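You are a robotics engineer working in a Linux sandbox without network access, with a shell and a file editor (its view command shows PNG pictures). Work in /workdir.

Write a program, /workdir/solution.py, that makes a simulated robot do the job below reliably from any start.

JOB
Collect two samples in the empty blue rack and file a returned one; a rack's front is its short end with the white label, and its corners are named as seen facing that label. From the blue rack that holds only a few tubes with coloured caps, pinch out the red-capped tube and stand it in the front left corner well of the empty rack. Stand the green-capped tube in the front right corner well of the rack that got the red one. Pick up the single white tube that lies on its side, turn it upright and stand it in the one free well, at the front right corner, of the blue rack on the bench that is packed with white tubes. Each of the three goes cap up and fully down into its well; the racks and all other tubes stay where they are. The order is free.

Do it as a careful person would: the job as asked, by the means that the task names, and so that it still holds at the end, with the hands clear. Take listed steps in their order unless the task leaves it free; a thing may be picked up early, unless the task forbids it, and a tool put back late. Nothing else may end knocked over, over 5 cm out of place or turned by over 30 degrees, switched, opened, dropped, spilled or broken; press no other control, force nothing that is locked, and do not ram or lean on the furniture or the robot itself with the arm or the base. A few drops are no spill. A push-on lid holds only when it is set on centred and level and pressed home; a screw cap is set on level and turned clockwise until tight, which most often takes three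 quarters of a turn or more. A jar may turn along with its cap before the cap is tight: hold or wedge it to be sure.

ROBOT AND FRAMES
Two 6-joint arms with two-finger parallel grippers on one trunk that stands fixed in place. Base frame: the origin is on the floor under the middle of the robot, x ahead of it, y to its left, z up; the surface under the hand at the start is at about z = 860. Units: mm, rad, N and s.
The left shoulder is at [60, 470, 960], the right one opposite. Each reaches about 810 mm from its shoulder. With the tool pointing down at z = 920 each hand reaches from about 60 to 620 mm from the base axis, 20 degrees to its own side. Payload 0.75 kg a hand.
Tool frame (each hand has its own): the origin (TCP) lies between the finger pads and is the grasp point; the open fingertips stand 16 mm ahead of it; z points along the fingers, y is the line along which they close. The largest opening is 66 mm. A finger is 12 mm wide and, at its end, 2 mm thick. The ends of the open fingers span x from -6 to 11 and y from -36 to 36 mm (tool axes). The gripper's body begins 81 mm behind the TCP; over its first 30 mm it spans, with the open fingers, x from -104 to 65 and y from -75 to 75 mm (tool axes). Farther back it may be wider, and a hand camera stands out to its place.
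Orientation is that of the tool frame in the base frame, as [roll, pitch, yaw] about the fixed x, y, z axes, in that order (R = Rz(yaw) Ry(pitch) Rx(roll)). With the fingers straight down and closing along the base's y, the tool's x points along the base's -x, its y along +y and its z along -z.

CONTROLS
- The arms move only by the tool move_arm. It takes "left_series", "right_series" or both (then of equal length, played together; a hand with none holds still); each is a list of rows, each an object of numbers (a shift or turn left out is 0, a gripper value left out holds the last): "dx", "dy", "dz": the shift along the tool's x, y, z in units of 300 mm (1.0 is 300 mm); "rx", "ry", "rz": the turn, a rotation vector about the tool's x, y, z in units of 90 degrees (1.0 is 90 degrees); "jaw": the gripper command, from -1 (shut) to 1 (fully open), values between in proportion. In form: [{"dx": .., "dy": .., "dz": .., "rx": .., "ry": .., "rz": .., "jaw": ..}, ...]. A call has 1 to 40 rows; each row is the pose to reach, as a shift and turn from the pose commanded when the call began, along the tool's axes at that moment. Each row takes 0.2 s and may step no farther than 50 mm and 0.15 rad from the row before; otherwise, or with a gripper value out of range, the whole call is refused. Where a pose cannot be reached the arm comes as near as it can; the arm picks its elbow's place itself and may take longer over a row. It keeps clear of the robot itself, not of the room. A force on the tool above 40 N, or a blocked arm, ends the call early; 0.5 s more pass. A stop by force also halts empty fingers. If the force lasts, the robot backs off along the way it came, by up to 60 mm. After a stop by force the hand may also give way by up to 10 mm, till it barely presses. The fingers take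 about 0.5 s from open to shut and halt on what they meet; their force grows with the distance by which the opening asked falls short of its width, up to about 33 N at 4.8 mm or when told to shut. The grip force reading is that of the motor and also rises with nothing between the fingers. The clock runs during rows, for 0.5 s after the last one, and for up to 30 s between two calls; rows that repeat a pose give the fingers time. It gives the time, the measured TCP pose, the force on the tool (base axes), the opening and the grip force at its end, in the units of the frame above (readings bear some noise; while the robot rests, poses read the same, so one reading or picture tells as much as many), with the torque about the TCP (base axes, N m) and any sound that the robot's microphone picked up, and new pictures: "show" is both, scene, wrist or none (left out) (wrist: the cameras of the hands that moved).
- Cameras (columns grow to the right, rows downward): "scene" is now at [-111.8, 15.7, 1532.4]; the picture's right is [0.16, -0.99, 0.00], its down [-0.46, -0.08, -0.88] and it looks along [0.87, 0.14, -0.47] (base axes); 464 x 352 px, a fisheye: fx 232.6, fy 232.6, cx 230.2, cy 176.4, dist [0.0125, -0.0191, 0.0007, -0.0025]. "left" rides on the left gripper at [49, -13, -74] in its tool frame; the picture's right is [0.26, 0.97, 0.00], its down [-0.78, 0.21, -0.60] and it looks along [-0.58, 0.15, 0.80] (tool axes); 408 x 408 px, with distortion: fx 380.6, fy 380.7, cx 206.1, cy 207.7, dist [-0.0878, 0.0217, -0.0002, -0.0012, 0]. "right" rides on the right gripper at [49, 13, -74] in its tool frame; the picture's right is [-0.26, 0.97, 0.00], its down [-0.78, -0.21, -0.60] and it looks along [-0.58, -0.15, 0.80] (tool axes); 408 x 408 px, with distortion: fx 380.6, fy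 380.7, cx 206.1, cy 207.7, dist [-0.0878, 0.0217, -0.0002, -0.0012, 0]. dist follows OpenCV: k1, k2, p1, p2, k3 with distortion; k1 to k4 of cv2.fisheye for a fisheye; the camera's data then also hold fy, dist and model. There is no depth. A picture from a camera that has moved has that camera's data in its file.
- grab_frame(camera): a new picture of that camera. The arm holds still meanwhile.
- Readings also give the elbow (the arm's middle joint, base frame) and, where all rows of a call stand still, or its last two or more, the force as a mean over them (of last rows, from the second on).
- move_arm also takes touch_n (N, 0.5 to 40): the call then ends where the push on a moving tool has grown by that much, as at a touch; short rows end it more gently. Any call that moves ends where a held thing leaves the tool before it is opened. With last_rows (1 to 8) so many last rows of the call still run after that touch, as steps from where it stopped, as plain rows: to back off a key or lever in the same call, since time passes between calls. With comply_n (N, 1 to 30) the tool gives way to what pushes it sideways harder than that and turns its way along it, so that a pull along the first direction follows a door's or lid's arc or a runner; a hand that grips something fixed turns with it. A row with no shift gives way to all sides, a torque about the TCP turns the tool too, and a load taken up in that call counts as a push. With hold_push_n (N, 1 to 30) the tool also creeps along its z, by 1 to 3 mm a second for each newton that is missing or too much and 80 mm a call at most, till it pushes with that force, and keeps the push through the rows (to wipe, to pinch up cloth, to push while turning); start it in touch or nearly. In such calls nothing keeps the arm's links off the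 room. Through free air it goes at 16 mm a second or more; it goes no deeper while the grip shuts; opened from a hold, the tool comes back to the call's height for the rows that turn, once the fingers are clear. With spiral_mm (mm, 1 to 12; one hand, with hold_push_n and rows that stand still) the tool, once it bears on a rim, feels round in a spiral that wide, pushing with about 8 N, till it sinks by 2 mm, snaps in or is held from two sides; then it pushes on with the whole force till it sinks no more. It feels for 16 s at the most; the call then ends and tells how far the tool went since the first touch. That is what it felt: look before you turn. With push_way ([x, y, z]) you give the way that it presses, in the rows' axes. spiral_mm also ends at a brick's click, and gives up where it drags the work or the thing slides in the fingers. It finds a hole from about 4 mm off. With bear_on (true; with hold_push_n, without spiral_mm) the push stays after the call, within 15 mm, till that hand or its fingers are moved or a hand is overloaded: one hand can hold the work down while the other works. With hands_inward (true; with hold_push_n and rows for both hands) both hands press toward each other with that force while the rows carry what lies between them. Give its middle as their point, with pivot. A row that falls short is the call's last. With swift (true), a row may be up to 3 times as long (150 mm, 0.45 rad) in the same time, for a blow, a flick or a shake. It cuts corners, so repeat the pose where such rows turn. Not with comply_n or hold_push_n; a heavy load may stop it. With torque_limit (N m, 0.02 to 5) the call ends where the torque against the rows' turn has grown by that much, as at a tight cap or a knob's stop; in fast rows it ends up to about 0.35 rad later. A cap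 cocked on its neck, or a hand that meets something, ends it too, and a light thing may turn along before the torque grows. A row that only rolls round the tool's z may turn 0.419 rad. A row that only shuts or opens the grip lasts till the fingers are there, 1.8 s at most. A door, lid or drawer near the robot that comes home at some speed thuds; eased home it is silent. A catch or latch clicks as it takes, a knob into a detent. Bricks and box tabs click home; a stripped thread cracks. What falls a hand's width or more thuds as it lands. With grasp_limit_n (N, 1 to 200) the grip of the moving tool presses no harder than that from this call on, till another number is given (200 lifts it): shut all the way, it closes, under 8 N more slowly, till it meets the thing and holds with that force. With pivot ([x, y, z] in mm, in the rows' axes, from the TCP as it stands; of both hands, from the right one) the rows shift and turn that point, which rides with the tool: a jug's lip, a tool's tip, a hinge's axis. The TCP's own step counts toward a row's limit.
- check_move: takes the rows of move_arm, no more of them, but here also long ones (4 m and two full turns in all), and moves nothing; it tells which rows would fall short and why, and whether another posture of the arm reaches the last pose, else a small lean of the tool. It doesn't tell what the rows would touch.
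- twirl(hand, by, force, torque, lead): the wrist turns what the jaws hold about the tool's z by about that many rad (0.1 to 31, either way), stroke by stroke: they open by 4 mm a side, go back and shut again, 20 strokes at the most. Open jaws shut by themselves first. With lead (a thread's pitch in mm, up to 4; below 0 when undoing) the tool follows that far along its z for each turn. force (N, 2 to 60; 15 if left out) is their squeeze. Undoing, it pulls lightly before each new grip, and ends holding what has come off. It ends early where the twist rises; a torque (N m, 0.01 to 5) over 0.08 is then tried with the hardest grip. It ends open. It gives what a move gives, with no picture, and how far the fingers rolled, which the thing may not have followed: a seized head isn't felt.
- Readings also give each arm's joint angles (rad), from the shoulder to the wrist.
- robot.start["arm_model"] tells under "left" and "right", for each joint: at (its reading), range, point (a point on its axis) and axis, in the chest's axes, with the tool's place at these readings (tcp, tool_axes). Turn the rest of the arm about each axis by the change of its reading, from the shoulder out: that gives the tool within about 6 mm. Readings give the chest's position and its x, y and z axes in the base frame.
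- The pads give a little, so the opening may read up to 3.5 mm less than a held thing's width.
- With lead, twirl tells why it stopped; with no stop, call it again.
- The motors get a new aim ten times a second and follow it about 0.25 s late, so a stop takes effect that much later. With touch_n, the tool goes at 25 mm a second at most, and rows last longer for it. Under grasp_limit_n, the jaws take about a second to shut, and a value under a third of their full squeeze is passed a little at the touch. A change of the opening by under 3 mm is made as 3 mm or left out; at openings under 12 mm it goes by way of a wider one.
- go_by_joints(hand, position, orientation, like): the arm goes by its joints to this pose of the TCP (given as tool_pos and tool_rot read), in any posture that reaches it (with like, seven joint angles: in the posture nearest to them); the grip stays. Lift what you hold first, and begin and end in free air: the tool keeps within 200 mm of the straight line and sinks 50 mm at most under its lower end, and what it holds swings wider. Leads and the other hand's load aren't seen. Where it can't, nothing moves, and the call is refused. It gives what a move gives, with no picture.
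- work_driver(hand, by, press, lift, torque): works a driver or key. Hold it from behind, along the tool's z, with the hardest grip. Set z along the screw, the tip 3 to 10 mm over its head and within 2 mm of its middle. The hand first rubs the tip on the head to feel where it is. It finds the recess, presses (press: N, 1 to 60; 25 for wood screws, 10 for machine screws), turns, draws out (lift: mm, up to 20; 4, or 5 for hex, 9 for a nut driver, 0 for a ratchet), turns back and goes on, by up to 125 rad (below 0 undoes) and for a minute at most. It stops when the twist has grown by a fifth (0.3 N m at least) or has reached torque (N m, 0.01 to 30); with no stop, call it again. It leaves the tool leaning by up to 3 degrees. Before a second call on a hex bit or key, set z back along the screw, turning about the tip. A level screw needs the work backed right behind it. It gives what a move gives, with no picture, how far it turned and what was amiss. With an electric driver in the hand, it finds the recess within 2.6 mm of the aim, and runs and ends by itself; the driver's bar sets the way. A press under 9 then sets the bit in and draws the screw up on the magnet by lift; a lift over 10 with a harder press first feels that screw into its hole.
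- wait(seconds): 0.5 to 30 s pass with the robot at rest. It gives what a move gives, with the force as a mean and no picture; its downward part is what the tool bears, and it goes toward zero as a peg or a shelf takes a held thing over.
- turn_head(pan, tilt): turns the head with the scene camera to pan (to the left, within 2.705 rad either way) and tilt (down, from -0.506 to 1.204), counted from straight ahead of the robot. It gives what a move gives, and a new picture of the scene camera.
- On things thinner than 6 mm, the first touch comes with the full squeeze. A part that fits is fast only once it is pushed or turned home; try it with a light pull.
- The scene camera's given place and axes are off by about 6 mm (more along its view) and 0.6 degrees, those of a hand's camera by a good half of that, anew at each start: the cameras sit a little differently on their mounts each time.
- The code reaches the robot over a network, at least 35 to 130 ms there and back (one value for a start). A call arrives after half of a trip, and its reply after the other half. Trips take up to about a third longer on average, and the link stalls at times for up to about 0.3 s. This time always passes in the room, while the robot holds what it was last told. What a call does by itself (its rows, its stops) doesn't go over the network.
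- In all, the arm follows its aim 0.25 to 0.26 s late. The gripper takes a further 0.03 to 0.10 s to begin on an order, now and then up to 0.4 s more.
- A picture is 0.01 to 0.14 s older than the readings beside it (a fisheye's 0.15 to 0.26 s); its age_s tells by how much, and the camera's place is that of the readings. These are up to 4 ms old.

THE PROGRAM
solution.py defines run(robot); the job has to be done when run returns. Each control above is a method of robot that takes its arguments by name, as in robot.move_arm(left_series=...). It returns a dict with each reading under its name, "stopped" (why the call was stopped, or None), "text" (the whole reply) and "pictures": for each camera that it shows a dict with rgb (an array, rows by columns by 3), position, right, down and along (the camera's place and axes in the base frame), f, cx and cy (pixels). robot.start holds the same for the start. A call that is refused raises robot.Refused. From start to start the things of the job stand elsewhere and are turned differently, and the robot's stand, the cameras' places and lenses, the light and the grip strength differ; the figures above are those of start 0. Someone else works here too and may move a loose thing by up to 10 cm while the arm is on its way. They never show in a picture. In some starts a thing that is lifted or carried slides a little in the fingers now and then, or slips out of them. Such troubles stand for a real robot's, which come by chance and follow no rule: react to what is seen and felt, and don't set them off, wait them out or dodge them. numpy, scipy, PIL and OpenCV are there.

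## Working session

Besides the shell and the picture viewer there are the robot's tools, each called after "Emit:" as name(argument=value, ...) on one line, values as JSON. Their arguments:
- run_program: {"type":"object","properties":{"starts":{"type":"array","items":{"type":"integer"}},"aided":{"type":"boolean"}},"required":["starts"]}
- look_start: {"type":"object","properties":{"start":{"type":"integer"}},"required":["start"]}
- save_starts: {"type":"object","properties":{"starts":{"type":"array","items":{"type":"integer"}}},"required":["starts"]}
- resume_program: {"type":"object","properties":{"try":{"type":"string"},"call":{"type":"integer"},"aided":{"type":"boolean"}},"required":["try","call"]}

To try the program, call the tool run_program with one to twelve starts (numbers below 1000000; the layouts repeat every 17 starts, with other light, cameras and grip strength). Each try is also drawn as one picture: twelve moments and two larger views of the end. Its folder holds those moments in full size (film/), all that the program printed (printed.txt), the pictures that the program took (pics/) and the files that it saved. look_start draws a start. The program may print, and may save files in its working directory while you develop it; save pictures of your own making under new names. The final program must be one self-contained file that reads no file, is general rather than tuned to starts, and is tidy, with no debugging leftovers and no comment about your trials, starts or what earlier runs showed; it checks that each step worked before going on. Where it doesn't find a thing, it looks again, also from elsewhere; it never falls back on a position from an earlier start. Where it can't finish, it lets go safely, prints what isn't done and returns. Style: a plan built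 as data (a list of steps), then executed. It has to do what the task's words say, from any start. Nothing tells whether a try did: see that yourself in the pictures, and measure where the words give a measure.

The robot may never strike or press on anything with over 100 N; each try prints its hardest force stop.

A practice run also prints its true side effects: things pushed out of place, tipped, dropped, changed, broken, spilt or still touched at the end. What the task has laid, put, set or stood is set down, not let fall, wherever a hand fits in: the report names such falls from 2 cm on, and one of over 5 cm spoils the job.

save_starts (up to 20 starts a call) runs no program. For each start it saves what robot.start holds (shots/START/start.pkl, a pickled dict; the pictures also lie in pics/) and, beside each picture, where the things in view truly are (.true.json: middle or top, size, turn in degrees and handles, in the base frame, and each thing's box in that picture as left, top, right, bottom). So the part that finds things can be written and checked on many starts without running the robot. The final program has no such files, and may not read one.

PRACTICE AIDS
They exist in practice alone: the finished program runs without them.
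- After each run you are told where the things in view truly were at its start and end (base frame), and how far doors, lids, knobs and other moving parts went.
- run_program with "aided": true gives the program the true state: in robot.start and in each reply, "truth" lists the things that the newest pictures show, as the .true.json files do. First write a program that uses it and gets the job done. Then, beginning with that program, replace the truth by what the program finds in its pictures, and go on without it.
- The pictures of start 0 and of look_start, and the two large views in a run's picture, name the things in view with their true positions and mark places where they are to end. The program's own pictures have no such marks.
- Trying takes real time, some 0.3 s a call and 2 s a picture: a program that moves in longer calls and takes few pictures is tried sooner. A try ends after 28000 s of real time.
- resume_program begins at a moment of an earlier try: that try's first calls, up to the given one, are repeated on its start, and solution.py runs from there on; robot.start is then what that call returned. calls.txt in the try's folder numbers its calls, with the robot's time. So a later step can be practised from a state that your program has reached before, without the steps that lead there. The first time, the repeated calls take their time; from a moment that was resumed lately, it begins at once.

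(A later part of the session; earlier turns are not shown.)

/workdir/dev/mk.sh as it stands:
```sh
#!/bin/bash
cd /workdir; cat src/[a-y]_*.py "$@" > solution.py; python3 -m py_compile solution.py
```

```bash
cd /workdir; dev/mk.sh dev/dbg.py; wc -l solution.py; cat dev/dbg.py | head -80
```

```text
1923 solution.py


# ===== DEBUG (not part of the final program)
import pickle, time, functools, traceback
np.set_printoptions(suppress=True,precision=1,linewidth=200)
PICS=[]; LOG=[]; DEPTH=[0]; NOW=[0.0]; STACK=[]; TRUTH={}; CALLS=[0]
def log(*a): LOG.append('%6.1f #%d '%(NOW[0],CALLS[0])+'  '*len(STACK)+' '.join(str(x) for x in a))
def brief(x):
    if isinstance(x,Arm): return x.side
    if isinstance(x,Rack): return 'rack%d%s'%((x.slot.start-24)//3,'P'*x.packed)
    if isinstance(x,Picture): return 'pic%d'%x.index
    if isinstance(x,Sighting): return 'S(%s n%d m%.1f)'%(brief(x.picture),x.marks,x.margin)
    if isinstance(x,View): return brief(x.picture)
    if isinstance(x,dict): return '{}'
    if isinstance(x,np.ndarray) and x.shape==(4,4): return 'P(%s z%s)'%(x[:3,3],np.array2string(x[:3,2],precision=2))
    if isinstance(x,(tuple,list)): return '('+','.join(brief(y) for y in x)+')'
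    if isinstance(x,(float,np.floating)): return '%.2f'%x
    if isinstance(x,Scout): return ''
    return str(x).replace('\n','')
def spy(owner,name,enter=True,args=True):
    f=getattr(owner,name) if owner else globals()[name]
    @functools.wraps(f)
    def g(*a,**k):
        head=name+(brief(a) if args else '')
        if enter: log(head); STACK.append(name)
        try: r=f(*a,**k)
        except Exception as e:
            if enter: STACK.pop()
            log(name,'RAISED',repr(e)); raise
        if enter: STACK.pop()
        if r is not None or not enter: log((name if enter else head),'->',brief(r))
        return r
    if owner: setattr(owner,name,g)
    else: globals()[name]=g
for n in 'calibrate study find_racks refind inspect find_lying pick_standing pick_lying lay_down hand_over post_spotter gauge insert deliver seating press_home fetch file_tube clear_hands'.split():
    if hasattr(Job,n): spy(Job,n)
for n in 'sight meeting'.split(): spy(Job,n,False)
spy(None,'fit_mount',False,False); spy(None,'label_vote',False); spy(None,'cap_excess',False)
_picture=Arm.picture
def picture(self):
    p=_picture(self); p.index=len(PICS); d=dict(p.__dict__); d['rgb']=d['rgb'].astype(np.uint8); d.pop('grey')
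    PICS.append(dict(tag=(STACK or ['-'])[-1],side=self.side,pic=d,mount=self.mount,tool=self.tool(),held=self.held,traces=[],racks=[],truth=[t for t in TRUTH.get('t',[]) if t['name']!='sample tube'])); return p
Arm.picture=picture
_measure=measure_tube
def measure_tube(views,guess,*a):
    r=_measure(views,guess,*a)
    for v,q in zip(views,r[1]): PICS[v.picture.index]['traces'].append(dict(camera=v.camera,guess=guess,tube=r[0],span=v.span,slack=v.slack,args=a,quality=q,group=[w.picture.index for w in views]))
    if STACK[-1] in ('gauge','hand_over','pick_lying'):
        d=inverse(guess)@r[0]; log('measure',brief(views),'q',np.array2string(r[1],precision=2),'foot',d[:3,3],'cap',on_axis(d,42)-UP*42)
    return r
_track=track_rack
def track_rack(picture,camera,packed,*a):
    r=_track(picture,camera,packed,*a); PICS[picture.index]['racks'].append(dict(prior=camera,camera=r and r.camera,packed=packed,marks=r and r.marks))
    if (not a or a[0] is not ANYWHERE) and (r is None or np.abs(difference(r.camera,camera,np.zeros(3))[:3]).max()>0.8): log('track_rack',brief(r),r and difference(r.camera,camera,np.zeros(3))*[1,1,1,1e3,1e3,1e3])
    return r
_read=Arm.read
def read(self,reply): self.last=reply; _read(self,reply)
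Arm.read=read
_descend=Arm.descend; _sink=Arm.sink; SINK=[]
def sink(self,point,goal,steer):
    r=_sink(self,point,goal,steer); e=(carry(self.tool(),point)-goal)@turn(UP*self.joints[0]); SINK.append('%.0f:%.1f,%.1f,%.1f'%(goal[2]-self.goalz,*e)); return r
def descend(self,point,goal,heights):
    SINK.clear(); self.goalz=goal[2]; r=None
    try: r=_descend(self,point,goal,heights)
    finally: log('descend',' '.join(SINK),'Fz%.0f'%self.last[self.side+'_wrist_force'][2],'' if r else 'BLOCKED')
    return r
Arm.sink=sink; Arm.descend=descend
_creep=Arm.creep
def creep(self,point,goal,*a):
    r=_creep(self,point,goal,*a); log('creep z%.1f'%goal[2],r,'F',np.round(self.last[self.side+'_wrist_force'])); return r
Arm.creep=creep
_surprise=Map.surprise
def surprise(self,arm,rack,s):
    r=_surprise(self,arm,rack,s); PICS[s.picture.index]['surprise']=r
    if r>3: log('surprise %.1f'%r,arm.side,brief(rack),self.compare(arm,rack,s,self.state)[0]*[1,1,1,1e3,1e3,1e3])
    return r
Map.surprise=surprise
_sweep=Arm.sweep
def sweep(self,*a,**k):
    r=_sweep(self,*a,**k); d=self.reading[:3,3]-self.command[:3,3]
```

Emit:
run_program(starts=[61,62,63,64,65,66,67,71,72,73,74,75], aided=true)

```text
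start 61: the program ran to its end; ended at 357 s after 224 calls; force stops 0; side effects: none; picture: runs/034_start61/film.png
truly, at the start (base frame, mm): empty rack well a1 top [336.0, -36.0, 862.0], turned 53.0 degrees; empty rack well h1 top [374.0, 14.0, 862.0], turned 53.0 degrees; stray tube middle [360.0, 179.0, 864.0], turned -90.0 degrees; full rack well h1 top [320.0, -201.0, 862.0], turned -90.0 degrees; sample tube middle [320.0, -157.0, 883.0], turned 0.0 degrees; sample tube middle [321.0, -148.0, 883.0], turned 90.0 degrees; sample tube middle [321.0, -166.0, 883.0], turned 135.0 degrees; sample tube middle [321.0, -139.0, 883.0], turned 135.0 degrees; sample tube middle [329.0, -157.0, 883.0], turned 45.0 degrees; sample tube middle [329.0, -148.0, 883.0], turned 45.0 degrees; sample tube middle [330.0, -166.0, 883.0], turned 135.0 degrees; sample tube middle [320.0, -175.0, 883.0], turned 0.0 degrees; sample tube middle [330.0, -138.0, 883.0], turned 180.0 degrees; sample tube middle [338.0, -157.0, 883.0], turned 0.0 degrees; sample tube middle [338.0, -147.0, 883.0], turned -45.0 degrees; sample tube middle [330.0, -175.0, 883.0], turned 135.0 degrees
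truly, at the end (base frame, mm): red capped tube middle [336.0, -37.0, 881.0], turned -97.0 degrees; empty rack well a1 top [336.0, -37.0, 862.0], turned 53.0 degrees; green capped tube middle [374.0, 13.0, 881.0], turned -41.0 degrees; empty rack well h1 top [374.0, 13.0, 862.0], turned 53.0 degrees; full rack well h1 top [320.0, -202.0, 862.0], turned -90.0 degrees; sample tube middle [356.0, -202.0, 883.0], turned -45.0 degrees; sample tube middle [365.0, -202.0, 883.0], turned 180.0 degrees; sample tube middle [347.0, -193.0, 883.0], turned 0.0 degrees; sample tube middle [374.0, -202.0, 883.0], turned 90.0 degrees; sample tube middle [356.0, -193.0, 883.0], turned -90.0 degrees; sample tube middle [365.0, -193.0, 883.0], turned -45.0 degrees; sample tube middle [383.0, -202.0, 883.0], turned 90.0 degrees; sample tube middle [347.0, -184.0, 883.0], turned -90.0 degrees; sample tube middle [374.0, -193.0, 883.0], turned 0.0 degrees; sample tube middle [392.0, -202.0, 883.0], turned 0.0 degrees; sample tube middle [356.0, -184.0, 883.0], turned -90.0 degrees
truly, parts that move: scan key slides from 0 (shut) to 2 (open) mm: -0 at the start, -0 to -0 on the way, -0 at the end; clear key slides from 0 (shut) to 2 (open) mm: -0 at the start, -0 to -0 on the way, -0 at the end; scanner hood turns from 0 (shut) to 100 (open) degrees: -0 at the start, -0 to -0 on the way, -0 at the end; covers drawer slides from 0 (shut) to 380 (open) mm: 0 at the start, 0 to 0 on the way, 0 at the end; picker guard slides from 0 (shut) to 300 (open) mm: 0 at the start, 0 to 0 on the way, 0 at the end
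All three tubes stand in their wells.

start 62: the program ran to its end; ended at 345 s after 218 calls; force stops 0; side effects: none; picture: runs/034_start62/film.png
truly, at the start (base frame, mm): red capped tube middle [520.0, 82.0, 881.0], turned -90.0 degrees; empty rack well a1 top [422.0, 10.0, 862.0], turned 68.0 degrees; green capped tube middle [520.0, 19.0, 881.0], turned -90.0 degrees; empty rack well h1 top [446.0, 69.0, 862.0], turned 68.0 degrees; stray tube middle [410.0, 229.0, 864.0], turned -90.0 degrees; full rack well h1 top [370.0, -151.0, 862.0], turned -90.0 degrees; empty tube rack middle [388.0, 58.0, 872.0], turned 68.0 degrees; sample tube middle [370.0, -107.0, 883.0], turned 0.0 degrees; sample tube middle [371.0, -116.0, 883.0], turned 135.0 degrees; sample tube middle [371.0, -98.0, 883.0], turned 90.0 degrees; sample tube middle [370.0, -125.0, 883.0], turned 0.0 degrees; sample tube middle [371.0, -89.0, 883.0], turned 135.0 degrees; sample tube middle [371.0, -133.0, 883.0], turned 180.0 degrees; sample tube middle [370.0, -143.0, 883.0], turned 0.0 degrees; sample tube middle [379.0, -107.0, 883.0], turned 45.0 degrees; sample tube middle [380.0, -116.0, 883.0], turned 135.0 degrees
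truly, at the end (base frame, mm): red capped tube middle [421.0, 9.0, 881.0], turned -109.0 degrees; empty rack well a1 top [421.0, 9.0, 862.0], turned 67.0 degrees; green capped tube middle [445.0, 67.0, 881.0], turned -143.0 degrees; empty rack well h1 top [445.0, 67.0, 862.0], turned 67.0 degrees; full rack well h1 top [371.0, -151.0, 862.0], turned -90.0 degrees; sample tube middle [452.0, -151.0, 883.0], turned 90.0 degrees; sample tube middle [443.0, -142.0, 883.0], turned 90.0 degrees; sample tube middle [461.0, -151.0, 883.0], turned -135.0 degrees; sample tube middle [452.0, -142.0, 883.0], turned 45.0 degrees; sample tube middle [443.0, -133.0, 883.0], turned -135.0 degrees; sample tube middle [470.0, -151.0, 883.0], turned -45.0 degrees; sample tube middle [461.0, -142.0, 883.0], turned -45.0 degrees; sample tube middle [434.0, -124.0, 883.0], turned -135.0 degrees; sample tube middle [452.0, -133.0, 883.0], turned -45.0 degrees; sample tube middle [470.0, -142.0, 883.0], turned -180.0 degrees; sample tube middle [443.0, -124.0, 883.0], turned -135.0 degrees
truly, parts that move: clear key slides from 0 (shut) to 2 (open) mm: -0 at the start, -0 to -0 on the way, -0 at the end; scan key slides from 0 (shut) to 2 (open) mm: -0 at the start, -0 to -0 on the way, -0 at the end; scanner hood turns from 0 (shut) to 100 (open) degrees: -0 at the start, -0 to -0 on the way, -0 at the end; covers drawer slides from 0 (shut) to 380 (open) mm: 0 at the start, 0 to 0 on the way, 0 at the end; picker guard slides from 0 (shut) to 300 (open) mm: 0 at the start, 0 to 0 on the way, 0 at the end
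All three tubes stand in their wells.

start 63: the program ran to its end; ended at 467 s after 324 calls; force stops 0; side effects: none; picture: runs/034_start63/film.png
truly, at the start (base frame, mm): red capped tube middle [470.0, -19.0, 881.0], turned -90.0 degrees; empty rack well a1 top [313.0, -92.0, 862.0], turned 34.0 degrees; empty rack well h1 top [365.0, -56.0, 862.0], turned 34.0 degrees; stray tube middle [360.0, 129.0, 864.0], turned -90.0 degrees; full rack well h1 top [320.0, -252.0, 862.0], turned -90.0 degrees; empty tube rack middle [311.0, -33.0, 872.0], turned 34.0 degrees; tube cap middle [470.0, -19.0, 902.0], turned -90.0 degrees; sample tube middle [320.0, -216.0, 883.0], turned 135.0 degrees; sample tube middle [320.0, -225.0, 883.0], turned 0.0 degrees; sample tube middle [320.0, -207.0, 883.0], turned 0.0 degrees; sample tube middle [320.0, -234.0, 883.0], turned 180.0 degrees; sample tube middle [320.0, -198.0, 883.0], turned 90.0 degrees; sample tube middle [320.0, -243.0, 883.0], turned 0.0 degrees; sample tube middle [329.0, -216.0, 883.0], turned 135.0 degrees; sample tube middle [329.0, -225.0, 883.0], turned 135.0 degrees; sample tube middle [329.0, -207.0, 883.0], turned 45.0 degrees
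truly, at the end (base frame, mm): red capped tube middle [306.0, -95.0, 881.0], turned -43.0 degrees; empty rack well a1 top [306.0, -95.0, 862.0], turned 32.0 degrees; green capped tube middle [360.0, -61.0, 881.0], turned -2.0 degrees; empty rack well h1 top [360.0, -61.0, 862.0], turned 32.0 degrees; stray tube middle [320.0, -252.0, 883.0], turned 135.0 degrees; full rack well h1 top [320.0, -252.0, 862.0], turned -90.0 degrees; sample tube middle [329.0, -252.0, 883.0], turned -45.0 degrees; sample tube middle [338.0, -252.0, 883.0], turned -90.0 degrees; sample tube middle [347.0, -252.0, 883.0], turned 0.0 degrees; sample tube middle [320.0, -243.0, 883.0], turned 0.0 degrees; sample tube middle [329.0, -243.0, 883.0], turned 180.0 degrees; sample tube middle [356.0, -252.0, 883.0], turned -45.0 degrees; sample tube middle [338.0, -243.0, 883.0], turned -45.0 degrees; sample tube middle [365.0, -252.0, 883.0], turned 180.0 degrees; sample tube middle [347.0, -243.0, 883.0], turned 0.0 degrees; sample tube middle [320.0, -234.0, 883.0], turned 180.0 degrees
truly, parts that move: scanner hood turns from 0 (shut) to 100 (open) degrees: -0 at the start, -0 to -0 on the way, -0 at the end; clear key slides from 0 (shut) to 2 (open) mm: -0 at the start, -0 to -0 on the way, -0 at the end; scan key slides from 0 (shut) to 2 (open) mm: -0 at the start, -0 to -0 on the way, -0 at the end; covers drawer slides from 0 (shut) to 380 (open) mm: 0 at the start, 0 to 0 on the way, 0 at the end
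The red tube: the tube landed on the well's rim.
The red tube: the tube landed on the well's rim.
The red tube: the tube landed on the well's rim.
The green tube: the tube landed on the well's rim.
The green tube: the tube landed on the well's rim.
All three tubes stand in their wells.

start 64: the program ran to its end; ended at 370 s after 237 calls; force stops 0; side effects: none; picture: runs/034_start64/film.png
truly, at the start (base frame, mm): red capped tube middle [470.0, -19.0, 881.0], turned -90.0 degrees; empty rack well a1 top [265.0, -17.0, 862.0], turned -73.0 degrees; empty rack well h1 top [284.0, -78.0, 862.0], turned -73.0 degrees; stray tube middle [360.0, 129.0, 864.0], turned -90.0 degrees; full rack well h1 top [320.0, -252.0, 862.0], turned -90.0 degrees; sample tube middle [338.0, -243.0, 883.0], turned -45.0 degrees; sample tube middle [329.0, -243.0, 883.0], turned 180.0 degrees; sample tube middle [338.0, -234.0, 883.0], turned 180.0 degrees; sample tube middle [338.0, -252.0, 883.0], turned -90.0 degrees; sample tube middle [347.0, -243.0, 883.0], turned 0.0 degrees; sample tube middle [329.0, -234.0, 883.0], turned 135.0 degrees; sample tube middle [329.0, -252.0, 883.0], turned -45.0 degrees; sample tube middle [347.0, -234.0, 883.0], turned -90.0 degrees; sample tube middle [347.0, -252.0, 883.0], turned 0.0 degrees; sample tube middle [320.0, -243.0, 883.0], turned 0.0 degrees; sample tube middle [338.0, -225.0, 883.0], turned -90.0 degrees
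truly, at the end (base frame, mm): empty rack well a1 top [266.0, -16.0, 862.0], turned -73.0 degrees; green capped tube middle [284.0, -77.0, 881.0], turned -71.0 degrees; empty rack well h1 top [284.0, -77.0, 862.0], turned -73.0 degrees; stray tube middle [320.0, -253.0, 883.0], turned -92.0 degrees; full rack well h1 top [321.0, -252.0, 862.0], turned -90.0 degrees; sample tube middle [330.0, -252.0, 883.0], turned -45.0 degrees; sample tube middle [339.0, -252.0, 883.0], turned -90.0 degrees; sample tube middle [321.0, -243.0, 883.0], turned 0.0 degrees; sample tube middle [348.0, -252.0, 883.0], turned 0.0 degrees; sample tube middle [330.0, -243.0, 883.0], turned -180.0 degrees; sample tube middle [339.0, -243.0, 883.0], turned -45.0 degrees; sample tube middle [357.0, -252.0, 883.0], turned -45.0 degrees; sample tube middle [320.0, -234.0, 883.0], turned -180.0 degrees; sample tube middle [348.0, -243.0, 883.0], turned 0.0 degrees; sample tube middle [366.0, -252.0, 883.0], turned -180.0 degrees; sample tube middle [329.0, -234.0, 883.0], turned 135.0 degrees
truly, parts that move: scan key slides from 0 (shut) to 2 (open) mm: -0 at the start, -0 to -0 on the way, -0 at the end; scanner hood turns from 0 (shut) to 100 (open) degrees: -0 at the start, -0 to -0 on the way, -0 at the end; clear key slides from 0 (shut) to 2 (open) mm: -0 at the start, -0 to -0 on the way, -0 at the end; covers drawer slides from 0 (shut) to 380 (open) mm: 0 at the start, 0 to 0 on the way, 0 at the end
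The red tube: the tube landed on the well's rim.
All three tubes stand in their wells.

start 65: the program ran to its end; ended at 367 s after 239 calls; force stops 0; side effects: none; picture: runs/034_start65/film.png
truly, at the start (base frame, mm): empty rack well a1 top [415.0, 66.0, 862.0], turned -165.0 degrees; empty rack well h1 top [355.0, 49.0, 862.0], turned -165.0 degrees; stray tube middle [410.0, 179.0, 864.0], turned -90.0 degrees; full rack well h1 top [370.0, -201.0, 862.0], turned -90.0 degrees; sample tube middle [370.0, -157.0, 883.0], turned 0.0 degrees; sample tube middle [371.0, -166.0, 883.0], turned 135.0 degrees; sample tube middle [371.0, -148.0, 883.0], turned 90.0 degrees; sample tube middle [370.0, -175.0, 883.0], turned 0.0 degrees; sample tube middle [371.0, -139.0, 883.0], turned 135.0 degrees; sample tube middle [371.0, -183.0, 883.0], turned 180.0 degrees; sample tube middle [370.0, -193.0, 883.0], turned 0.0 degrees; sample tube middle [379.0, -157.0, 883.0], turned 45.0 degrees; sample tube middle [380.0, -166.0, 883.0], turned 135.0 degrees; sample tube middle [379.0, -148.0, 883.0], turned 45.0 degrees; sample tube middle [380.0, -175.0, 883.0], turned 135.0 degrees; sample tube middle [380.0, -138.0, 883.0], turned 180.0 degrees
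truly, at the end (base frame, mm): red capped tube middle [414.0, 66.0, 881.0], turned -139.0 degrees; empty rack well a1 top [414.0, 66.0, 862.0], turned -164.0 degrees; green capped tube middle [353.0, 49.0, 881.0], turned -111.0 degrees; empty rack well h1 top [353.0, 49.0, 862.0], turned -164.0 degrees; full rack well h1 top [371.0, -202.0, 862.0], turned -90.0 degrees; sample tube middle [407.0, -202.0, 883.0], turned -45.0 degrees; sample tube middle [416.0, -202.0, 883.0], turned -180.0 degrees; sample tube middle [407.0, -193.0, 883.0], turned -90.0 degrees; sample tube middle [425.0, -202.0, 883.0], turned 90.0 degrees; sample tube middle [398.0, -184.0, 883.0], turned -90.0 degrees; sample tube middle [416.0, -193.0, 883.0], turned -45.0 degrees; sample tube middle [389.0, -175.0, 883.0], turned -90.0 degrees; sample tube middle [407.0, -184.0, 883.0], turned -90.0 degrees; sample tube middle [434.0, -202.0, 883.0], turned 90.0 degrees; sample tube middle [425.0, -193.0, 883.0], turned 0.0 degrees; sample tube middle [398.0, -175.0, 883.0], turned -180.0 degrees
truly, parts that move: scan key slides from 0 (shut) to 2 (open) mm: -0 at the start, -0 to -0 on the way, -0 at the end; clear key slides from 0 (shut) to 2 (open) mm: -0 at the start, -0 to -0 on the way, -0 at the end; covers drawer slides from 0 (shut) to 380 (open) mm: 0 at the start, 0 to 0 on the way, 0 at the end; scanner hood turns from 0 (shut) to 100 (open) degrees: -0 at the start, -0 to -0 on the way, -0 at the end; picker guard slides from 0 (shut) to 300 (open) mm: 0 at the start, 0 to 0 on the way, 0 at the end
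The white tube: the lying tube is not where it was.
All three tubes stand in their wells.

start 66: the program ran to its end; ended at 361 s after 228 calls; force stops 0; side effects: none; picture: runs/034_start66/film.png
truly, at the start (base frame, mm): red capped tube middle [520.0, 32.0, 881.0], turned -90.0 degrees; empty rack well a1 top [444.0, -27.0, 862.0], turned 97.0 degrees; green capped tube middle [520.0, -31.0, 881.0], turned -90.0 degrees; empty rack well h1 top [436.0, 35.0, 862.0], turned 97.0 degrees; stray tube middle [410.0, 179.0, 864.0], turned -90.0 degrees; full rack well h1 top [370.0, -201.0, 862.0], turned -90.0 degrees; sample tube middle [370.0, -157.0, 883.0], turned 0.0 degrees; sample tube middle [371.0, -166.0, 883.0], turned 135.0 degrees; sample tube middle [371.0, -148.0, 883.0], turned 90.0 degrees; sample tube middle [370.0, -175.0, 883.0], turned 0.0 degrees; sample tube middle [371.0, -139.0, 883.0], turned 135.0 degrees; sample tube middle [371.0, -183.0, 883.0], turned 180.0 degrees; sample tube middle [379.0, -157.0, 883.0], turned 45.0 degrees; sample tube middle [380.0, -166.0, 883.0], turned 135.0 degrees; sample tube middle [379.0, -148.0, 883.0], turned 45.0 degrees; sample tube middle [370.0, -193.0, 883.0], turned 0.0 degrees
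truly, at the end (base frame, mm): red capped tube middle [442.0, -24.0, 881.0], turned -118.0 degrees; empty rack well a1 top [442.0, -24.0, 862.0], turned 98.0 degrees; green capped tube middle [433.0, 38.0, 881.0], turned -72.0 degrees; empty rack well h1 top [433.0, 38.0, 862.0], turned 98.0 degrees; full rack well h1 top [371.0, -202.0, 862.0], turned -90.0 degrees; sample tube middle [434.0, -202.0, 883.0], turned 90.0 degrees; sample tube middle [443.0, -201.0, 883.0], turned 0.0 degrees; sample tube middle [434.0, -193.0, 883.0], turned 135.0 degrees; sample tube middle [452.0, -201.0, 883.0], turned 90.0 degrees; sample tube middle [443.0, -193.0, 883.0], turned 90.0 degrees; sample tube middle [434.0, -184.0, 883.0], turned 45.0 degrees; sample tube middle [425.0, -175.0, 883.0], turned 90.0 degrees; sample tube middle [461.0, -201.0, 883.0], turned -135.0 degrees; sample tube middle [452.0, -192.0, 883.0], turned 45.0 degrees; sample tube middle [443.0, -183.0, 883.0], turned -135.0 degrees; sample tube middle [434.0, -174.0, 883.0], turned -135.0 degrees
truly, parts that move: scan key slides from 0 (shut) to 2 (open) mm: -0 at the start, -0 to -0 on the way, -0 at the end; clear key slides from 0 (shut) to 2 (open) mm: -0 at the start, -0 to -0 on the way, -0 at the end; covers drawer slides from 0 (shut) to 380 (open) mm: 0 at the start, 0 to 0 on the way, 0 at the end; scanner hood turns from 0 (shut) to 100 (open) degrees: -0 at the start, -0 to -0 on the way, -0 at the end; picker guard slides from 0 (shut) to 300 (open) mm: 0 at the start, 0 to 0 on the way, 0 at the end; spare racks drawer slides from 0 (shut) to 380 (open) mm: 0 at the start, 0 to 0 on the way, 0 at the end
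The red tube: the tube landed on the well's rim.
All three tubes stand in their wells.

start 67: the program ran to its end; ended at 334 s after 214 calls; force stops 0; side effects: none; picture: runs/034_start67/film.png
truly, at the start (base frame, mm): empty rack well a1 top [386.0, -30.0, 862.0], turned 78.0 degrees; green capped tube middle [470.0, -32.0, 881.0], turned -90.0 degrees; empty rack well h1 top [399.0, 31.0, 862.0], turned 78.0 degrees; stray tube middle [360.0, 179.0, 864.0], turned -90.0 degrees; full rack well h1 top [320.0, -202.0, 862.0], turned -90.0 degrees; sample tube middle [320.0, -139.0, 883.0], turned 135.0 degrees; sample tube middle [320.0, -148.0, 883.0], turned 90.0 degrees; sample tube middle [329.0, -139.0, 883.0], turned 180.0 degrees; empty tube rack middle [344.0, 11.0, 872.0], turned 78.0 degrees; sample tube middle [329.0, -148.0, 883.0], turned 45.0 degrees; sample tube middle [320.0, -157.0, 883.0], turned 0.0 degrees; sample tube middle [338.0, -139.0, 883.0], turned -90.0 degrees; sample tube middle [329.0, -157.0, 883.0], turned 45.0 degrees; sample tube middle [338.0, -148.0, 883.0], turned -45.0 degrees; sample tube middle [320.0, -166.0, 883.0], turned 135.0 degrees; sample tube middle [347.0, -139.0, 883.0], turned 180.0 degrees
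truly, at the end (base frame, mm): red capped tube middle [386.0, -30.0, 881.0], turned -119.0 degrees; empty rack well a1 top [386.0, -30.0, 862.0], turned 78.0 degrees; green capped tube middle [399.0, 31.0, 881.0], turned -88.0 degrees; empty rack well h1 top [399.0, 32.0, 862.0], turned 78.0 degrees; full rack well h1 top [320.0, -201.0, 862.0], turned -90.0 degrees; sample tube middle [383.0, -202.0, 883.0], turned 90.0 degrees; sample tube middle [374.0, -193.0, 883.0], turned 0.0 degrees; sample tube middle [392.0, -202.0, 883.0], turned 0.0 degrees; sample tube middle [383.0, -193.0, 883.0], turned 135.0 degrees; sample tube middle [401.0, -202.0, 883.0], turned 90.0 degrees; sample tube middle [392.0, -193.0, 883.0], turned 90.0 degrees; sample tube middle [374.0, -184.0, 883.0], turned 0.0 degrees; sample tube middle [410.0, -202.0, 883.0], turned -135.0 degrees; sample tube middle [383.0, -184.0, 883.0], turned 45.0 degrees; sample tube middle [401.0, -193.0, 883.0], turned 45.0 degrees; sample tube middle [419.0, -202.0, 883.0], turned -45.0 degrees
truly, parts that move: clear key slides from 0 (shut) to 2 (open) mm: -0 at the start, -0 to -0 on the way, -0 at the end; scan key slides from 0 (shut) to 2 (open) mm: -0 at the start, -0 to -0 on the way, -0 at the end; scanner hood turns from 0 (shut) to 100 (open) degrees: -0 at the start, -0 to -0 on the way, -0 at the end; covers drawer slides from 0 (shut) to 380 (open) mm: 0 at the start, 0 to 0 on the way, 0 at the end; picker guard slides from 0 (shut) to 300 (open) mm: 0 at the start, 0 to 0 on the way, 0 at the end
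All three tubes stand in their wells.

start 71: the program ran to its end; ended at 411 s after 270 calls; force stops 0; side effects: none; picture: runs/034_start71/film.png
truly, at the start (base frame, mm): empty rack well a1 top [431.0, -47.0, 862.0], turned 72.0 degrees; green capped tube middle [520.0, -31.0, 881.0], turned -90.0 degrees; empty rack well h1 top [450.0, 13.0, 862.0], turned 72.0 degrees; full rack well h1 top [370.0, -201.0, 862.0], turned -90.0 degrees; sample tube middle [371.0, -139.0, 883.0], turned 135.0 degrees; sample tube middle [371.0, -148.0, 883.0], turned 90.0 degrees; sample tube middle [370.0, -157.0, 883.0], turned 0.0 degrees; sample tube middle [371.0, -166.0, 883.0], turned 135.0 degrees; sample tube middle [380.0, -138.0, 883.0], turned 180.0 degrees; sample tube middle [379.0, -148.0, 883.0], turned 45.0 degrees; sample tube middle [370.0, -175.0, 883.0], turned 0.0 degrees; sample tube middle [379.0, -157.0, 883.0], turned 45.0 degrees; sample tube middle [380.0, -166.0, 883.0], turned 135.0 degrees; sample tube middle [371.0, -183.0, 883.0], turned 180.0 degrees; sample tube middle [388.0, -138.0, 883.0], turned -90.0 degrees; sample tube middle [388.0, -147.0, 883.0], turned -45.0 degrees
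truly, at the end (base frame, mm): red capped tube middle [427.0, -50.0, 881.0], turned -102.0 degrees; empty rack well a1 top [428.0, -50.0, 862.0], turned 71.0 degrees; empty rack well h1 top [448.0, 9.0, 862.0], turned 71.0 degrees; stray tube middle [371.0, -202.0, 883.0], turned 161.0 degrees; full rack well h1 top [371.0, -202.0, 862.0], turned -90.0 degrees; sample tube middle [380.0, -202.0, 883.0], turned -45.0 degrees; sample tube middle [389.0, -202.0, 883.0], turned -90.0 degrees; sample tube middle [371.0, -193.0, 883.0], turned 0.0 degrees; sample tube middle [380.0, -193.0, 883.0], turned -180.0 degrees; sample tube middle [398.0, -202.0, 883.0], turned 0.0 degrees; sample tube middle [389.0, -193.0, 883.0], turned -45.0 degrees; sample tube middle [371.0, -184.0, 883.0], turned -180.0 degrees; sample tube middle [407.0, -202.0, 883.0], turned -45.0 degrees; sample tube middle [380.0, -184.0, 883.0], turned 135.0 degrees; sample tube middle [398.0, -193.0, 883.0], turned 0.0 degrees; sample tube middle [416.0, -202.0, 883.0], turned -180.0 degrees
truly, parts that move: clear key slides from 0 (shut) to 2 (open) mm: -0 at the start, -0 to -0 on the way, -0 at the end; scan key slides from 0 (shut) to 2 (open) mm: -0 at the start, -0 to -0 on the way, -0 at the end; covers drawer slides from 0 (shut) to 380 (open) mm: 0 at the start, 0 to 0 on the way, 0 at the end; scanner hood turns from 0 (shut) to 100 (open) degrees: -0 at the start, -0 to -0 on the way, -0 at the end
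The green tube: the tube landed on the well's rim.
The green tube: the tube landed on the well's rim.
All three tubes stand in their wells.

start 72: the program ran to its end; ended at 381 s after 234 calls; force stops 0; side effects: none; picture: runs/034_start72/film.png
truly, at the start (base frame, mm): empty rack well a1 top [396.0, -63.0, 862.0], turned 114.0 degrees; green capped tube middle [470.0, -81.0, 881.0], turned -90.0 degrees; empty rack well h1 top [371.0, -5.0, 862.0], turned 114.0 degrees; stray tube middle [360.0, 129.0, 864.0], turned -90.0 degrees; full rack well h1 top [320.0, -251.0, 862.0], turned -90.0 degrees; sample tube middle [321.0, -189.0, 883.0], turned 135.0 degrees; sample tube middle [330.0, -188.0, 883.0], turned 180.0 degrees; sample tube middle [321.0, -198.0, 883.0], turned 90.0 degrees; sample tube middle [338.0, -188.0, 883.0], turned -90.0 degrees; sample tube middle [329.0, -198.0, 883.0], turned 45.0 degrees; sample tube middle [338.0, -197.0, 883.0], turned -45.0 degrees; sample tube middle [348.0, -188.0, 883.0], turned 180.0 degrees; sample tube middle [320.0, -207.0, 883.0], turned 0.0 degrees; sample tube middle [329.0, -207.0, 883.0], turned 45.0 degrees; sample tube middle [347.0, -197.0, 883.0], turned -90.0 degrees; sample tube middle [338.0, -207.0, 883.0], turned 0.0 degrees
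truly, at the end (base frame, mm): empty rack well a1 top [396.0, -62.0, 862.0], turned 114.0 degrees; empty rack well h1 top [370.0, -5.0, 862.0], turned 114.0 degrees; stray tube middle [321.0, -251.0, 883.0], turned 101.0 degrees; full rack well h1 top [321.0, -252.0, 862.0], turned -90.0 degrees; sample tube middle [330.0, -252.0, 883.0], turned -45.0 degrees; sample tube middle [339.0, -252.0, 883.0], turned -90.0 degrees; sample tube middle [348.0, -252.0, 883.0], turned 0.0 degrees; sample tube middle [321.0, -243.0, 883.0], turned 0.0 degrees; sample tube middle [330.0, -243.0, 883.0], turned -180.0 degrees; sample tube middle [357.0, -252.0, 883.0], turned -45.0 degrees; sample tube middle [339.0, -243.0, 883.0], turned -45.0 degrees; sample tube middle [366.0, -252.0, 883.0], turned -180.0 degrees; sample tube middle [348.0, -243.0, 883.0], turned 0.0 degrees; sample tube middle [321.0, -234.0, 883.0], turned -180.0 degrees; sample tube middle [330.0, -234.0, 883.0], turned 135.0 degrees; sample tube middle [357.0, -243.0, 883.0], turned -90.0 degrees
truly, parts that move: scanner hood turns from 0 (shut) to 100 (open) degrees: -0 at the start, -0 to -0 on the way, -0 at the end; scan key slides from 0 (shut) to 2 (open) mm: -0 at the start, -0 to -0 on the way, -0 at the end; covers drawer slides from 0 (shut) to 380 (open) mm: 0 at the start, 0 to 0 on the way, 0 at the end; clear key slides from 0 (shut) to 2 (open) mm: -0 at the start, -0 to -0 on the way, -0 at the end
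All three tubes stand in their wells.

start 73: the program ran to its end; ended at 383 s after 240 calls; force stops 0; side effects: none; picture: runs/034_start73/film.png
truly, at the start (base frame, mm): red capped tube middle [470.0, 32.0, 881.0], turned -90.0 degrees; empty rack well a1 top [386.0, -2.0, 862.0], turned 100.0 degrees; green capped tube middle [470.0, -31.0, 881.0], turned -90.0 degrees; empty rack well h1 top [375.0, 60.0, 862.0], turned 100.0 degrees; stray tube middle [360.0, 179.0, 864.0], turned -90.0 degrees; full rack well h1 top [320.0, -201.0, 862.0], turned -90.0 degrees; sample tube middle [321.0, -139.0, 883.0], turned 135.0 degrees; sample tube middle [330.0, -138.0, 883.0], turned 180.0 degrees; sample tube middle [321.0, -148.0, 883.0], turned 90.0 degrees; sample tube middle [329.0, -148.0, 883.0], turned 45.0 degrees; sample tube middle [338.0, -138.0, 883.0], turned -90.0 degrees; sample tube middle [338.0, -147.0, 883.0], turned -45.0 degrees; sample tube middle [320.0, -157.0, 883.0], turned 0.0 degrees; sample tube middle [329.0, -157.0, 883.0], turned 45.0 degrees; sample tube middle [348.0, -138.0, 883.0], turned 180.0 degrees; sample tube middle [338.0, -157.0, 883.0], turned 0.0 degrees
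truly, at the end (base frame, mm): red capped tube middle [383.0, -2.0, 881.0], turned -137.0 degrees; empty rack well a1 top [383.0, -2.0, 862.0], turned 101.0 degrees; green capped tube middle [372.0, 60.0, 881.0], turned -80.0 degrees; empty rack well h1 top [372.0, 60.0, 862.0], turned 101.0 degrees; full rack well h1 top [320.0, -202.0, 862.0], turned -90.0 degrees; sample tube middle [383.0, -202.0, 883.0], turned 90.0 degrees; sample tube middle [392.0, -202.0, 883.0], turned 0.0 degrees; sample tube middle [383.0, -193.0, 883.0], turned 135.0 degrees; sample tube middle [401.0, -202.0, 883.0], turned 90.0 degrees; sample tube middle [374.0, -184.0, 883.0], turned 0.0 degrees; sample tube middle [392.0, -193.0, 883.0], turned 90.0 degrees; sample tube middle [410.0, -202.0, 883.0], turned -135.0 degrees; sample tube middle [383.0, -184.0, 883.0], turned 45.0 degrees; sample tube middle [401.0, -193.0, 883.0], turned 45.0 degrees; sample tube middle [374.0, -175.0, 883.0], turned 90.0 degrees; sample tube middle [419.0, -202.0, 883.0], turned -45.0 degrees
truly, parts that move: scan key slides from 0 (shut) to 2 (open) mm: -0 at the start, -0 to -0 on the way, -0 at the end; scanner hood turns from 0 (shut) to 100 (open) degrees: -0 at the start, -0 to -0 on the way, -0 at the end; covers drawer slides from 0 (shut) to 380 (open) mm: 0 at the start, 0 to 0 on the way, 0 at the end; picker guard slides from 0 (shut) to 300 (open) mm: 0 at the start, 0 to 0 on the way, 0 at the end; clear key slides from 0 (shut) to 2 (open) mm: -0 at the start, -0 to -0 on the way, -0 at the end
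The green tube: the tube landed on the well's rim.
All three tubes stand in their wells.

start 74: the program ran to its end; ended at 351 s after 216 calls; force stops 0; side effects: none; picture: runs/034_start74/film.png
truly, at the start (base frame, mm): empty rack well a1 top [390.0, 15.0, 862.0], turned 108.0 degrees; empty rack well h1 top [371.0, 75.0, 862.0], turned 108.0 degrees; stray tube middle [360.0, 229.0, 864.0], turned -90.0 degrees; full rack well h1 top [320.0, -152.0, 862.0], turned -90.0 degrees; sample tube middle [320.0, -107.0, 883.0], turned 0.0 degrees; sample tube middle [320.0, -98.0, 883.0], turned 90.0 degrees; sample tube middle [320.0, -116.0, 883.0], turned 135.0 degrees; sample tube middle [320.0, -89.0, 883.0], turned 135.0 degrees; sample tube middle [320.0, -125.0, 883.0], turned 0.0 degrees; sample tube middle [320.0, -134.0, 883.0], turned 180.0 degrees; sample tube middle [329.0, -107.0, 883.0], turned 45.0 degrees; sample tube middle [329.0, -98.0, 883.0], turned 45.0 degrees; sample tube middle [329.0, -116.0, 883.0], turned 135.0 degrees; sample tube middle [329.0, -89.0, 883.0], turned 180.0 degrees; sample tube middle [329.0, -125.0, 883.0], turned 135.0 degrees; sample tube middle [320.0, -143.0, 883.0], turned 0.0 degrees
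truly, at the end (base frame, mm): red capped tube middle [390.0, 15.0, 881.0], turned -128.0 degrees; empty rack well a1 top [390.0, 15.0, 862.0], turned 108.0 degrees; green capped tube middle [371.0, 76.0, 881.0], turned -129.0 degrees; empty rack well h1 top [371.0, 75.0, 862.0], turned 108.0 degrees; full rack well h1 top [320.0, -152.0, 862.0], turned -90.0 degrees; sample tube middle [365.0, -152.0, 883.0], turned 180.0 degrees; sample tube middle [374.0, -152.0, 883.0], turned 90.0 degrees; sample tube middle [356.0, -143.0, 883.0], turned -90.0 degrees; sample tube middle [383.0, -152.0, 883.0], turned 90.0 degrees; sample tube middle [365.0, -143.0, 883.0], turned -45.0 degrees; sample tube middle [392.0, -152.0, 883.0], turned 0.0 degrees; sample tube middle [374.0, -143.0, 883.0], turned 0.0 degrees; sample tube middle [401.0, -152.0, 883.0], turned 90.0 degrees; sample tube middle [383.0, -143.0, 883.0], turned 135.0 degrees; sample tube middle [356.0, -134.0, 883.0], turned -90.0 degrees; sample tube middle [365.0, -134.0, 883.0], turned 90.0 degrees
truly, parts that move: clear key slides from 0 (shut) to 2 (open) mm: -0 at the start, -0 to -0 on the way, -0 at the end; scan key slides from 0 (shut) to 2 (open) mm: -0 at the start, -0 to -0 on the way, -0 at the end; scanner hood turns from 0 (shut) to 100 (open) degrees: -0 at the start, -0 to -0 on the way, -0 at the end; covers drawer slides from 0 (shut) to 380 (open) mm: 0 at the start, 0 to 0 on the way, 0 at the end; picker guard slides from 0 (shut) to 300 (open) mm: 0 at the start, 0 to 0 on the way, 0 at the end
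All three tubes stand in their wells.

start 75: the program ran to its end; ended at 422 s after 290 calls; force stops 0; side effects: none; picture: runs/034_start75/film.png
truly, at the start (base frame, mm): red capped tube middle [471.0, 31.0, 881.0], turned -90.0 degrees; empty rack well a1 top [346.0, 68.0, 862.0], turned -156.0 degrees; green capped tube middle [470.0, -32.0, 881.0], turned -90.0 degrees; empty rack well h1 top [288.0, 42.0, 862.0], turned -156.0 degrees; stray tube middle [360.0, 179.0, 864.0], turned -90.0 degrees; full rack well h1 top [320.0, -202.0, 862.0], turned -90.0 degrees; sample tube middle [320.0, -139.0, 883.0], turned 135.0 degrees; sample tube middle [329.0, -139.0, 883.0], turned 180.0 degrees; sample tube middle [320.0, -148.0, 883.0], turned 90.0 degrees; sample tube middle [338.0, -139.0, 883.0], turned -90.0 degrees; sample tube middle [329.0, -148.0, 883.0], turned 45.0 degrees; sample tube middle [320.0, -157.0, 883.0], turned 0.0 degrees; sample tube middle [338.0, -148.0, 883.0], turned -45.0 degrees; sample tube middle [347.0, -139.0, 883.0], turned 180.0 degrees; sample tube middle [329.0, -157.0, 883.0], turned 45.0 degrees; sample tube middle [320.0, -166.0, 883.0], turned 135.0 degrees
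truly, at the end (base frame, mm): red capped tube middle [348.0, 68.0, 881.0], turned -112.0 degrees; empty rack well a1 top [348.0, 68.0, 862.0], turned -157.0 degrees; green capped tube middle [290.0, 43.0, 881.0], turned -112.0 degrees; empty rack well h1 top [290.0, 43.0, 862.0], turned -157.0 degrees; stray tube middle [321.0, -202.0, 883.0], turned -103.0 degrees; full rack well h1 top [321.0, -202.0, 862.0], turned -90.0 degrees; sample tube middle [330.0, -202.0, 883.0], turned -45.0 degrees; sample tube middle [339.0, -202.0, 883.0], turned -90.0 degrees; sample tube middle [348.0, -202.0, 883.0], turned 0.0 degrees; sample tube middle [321.0, -193.0, 883.0], turned 0.0 degrees; sample tube middle [357.0, -202.0, 883.0], turned -45.0 degrees; sample tube middle [330.0, -193.0, 883.0], turned -180.0 degrees; sample tube middle [339.0, -193.0, 883.0], turned -45.0 degrees; sample tube middle [366.0, -202.0, 883.0], turned -180.0 degrees; sample tube middle [348.0, -193.0, 883.0], turned 0.0 degrees; sample tube middle [321.0, -184.0, 883.0], turned -180.0 degrees
truly, parts that move: clear key slides from 0 (shut) to 2 (open) mm: -0 at the start, -0 to -0 on the way, -0 at the end; scan key slides from 0 (shut) to 2 (open) mm: -0 at the start, -0 to -0 on the way, -0 at the end; scanner hood turns from 0 (shut) to 100 (open) degrees: -0 at the start, -0 to -0 on the way, -0 at the end; covers drawer slides from 0 (shut) to 380 (open) mm: 0 at the start, 0 to 0 on the way, 0 at the end; picker guard slides from 0 (shut) to 300 (open) mm: 0 at the start, 0 to 0 on the way, 0 at the end
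The red tube: the tube has slid in the fingers.
All three tubes stand in their wells.
```

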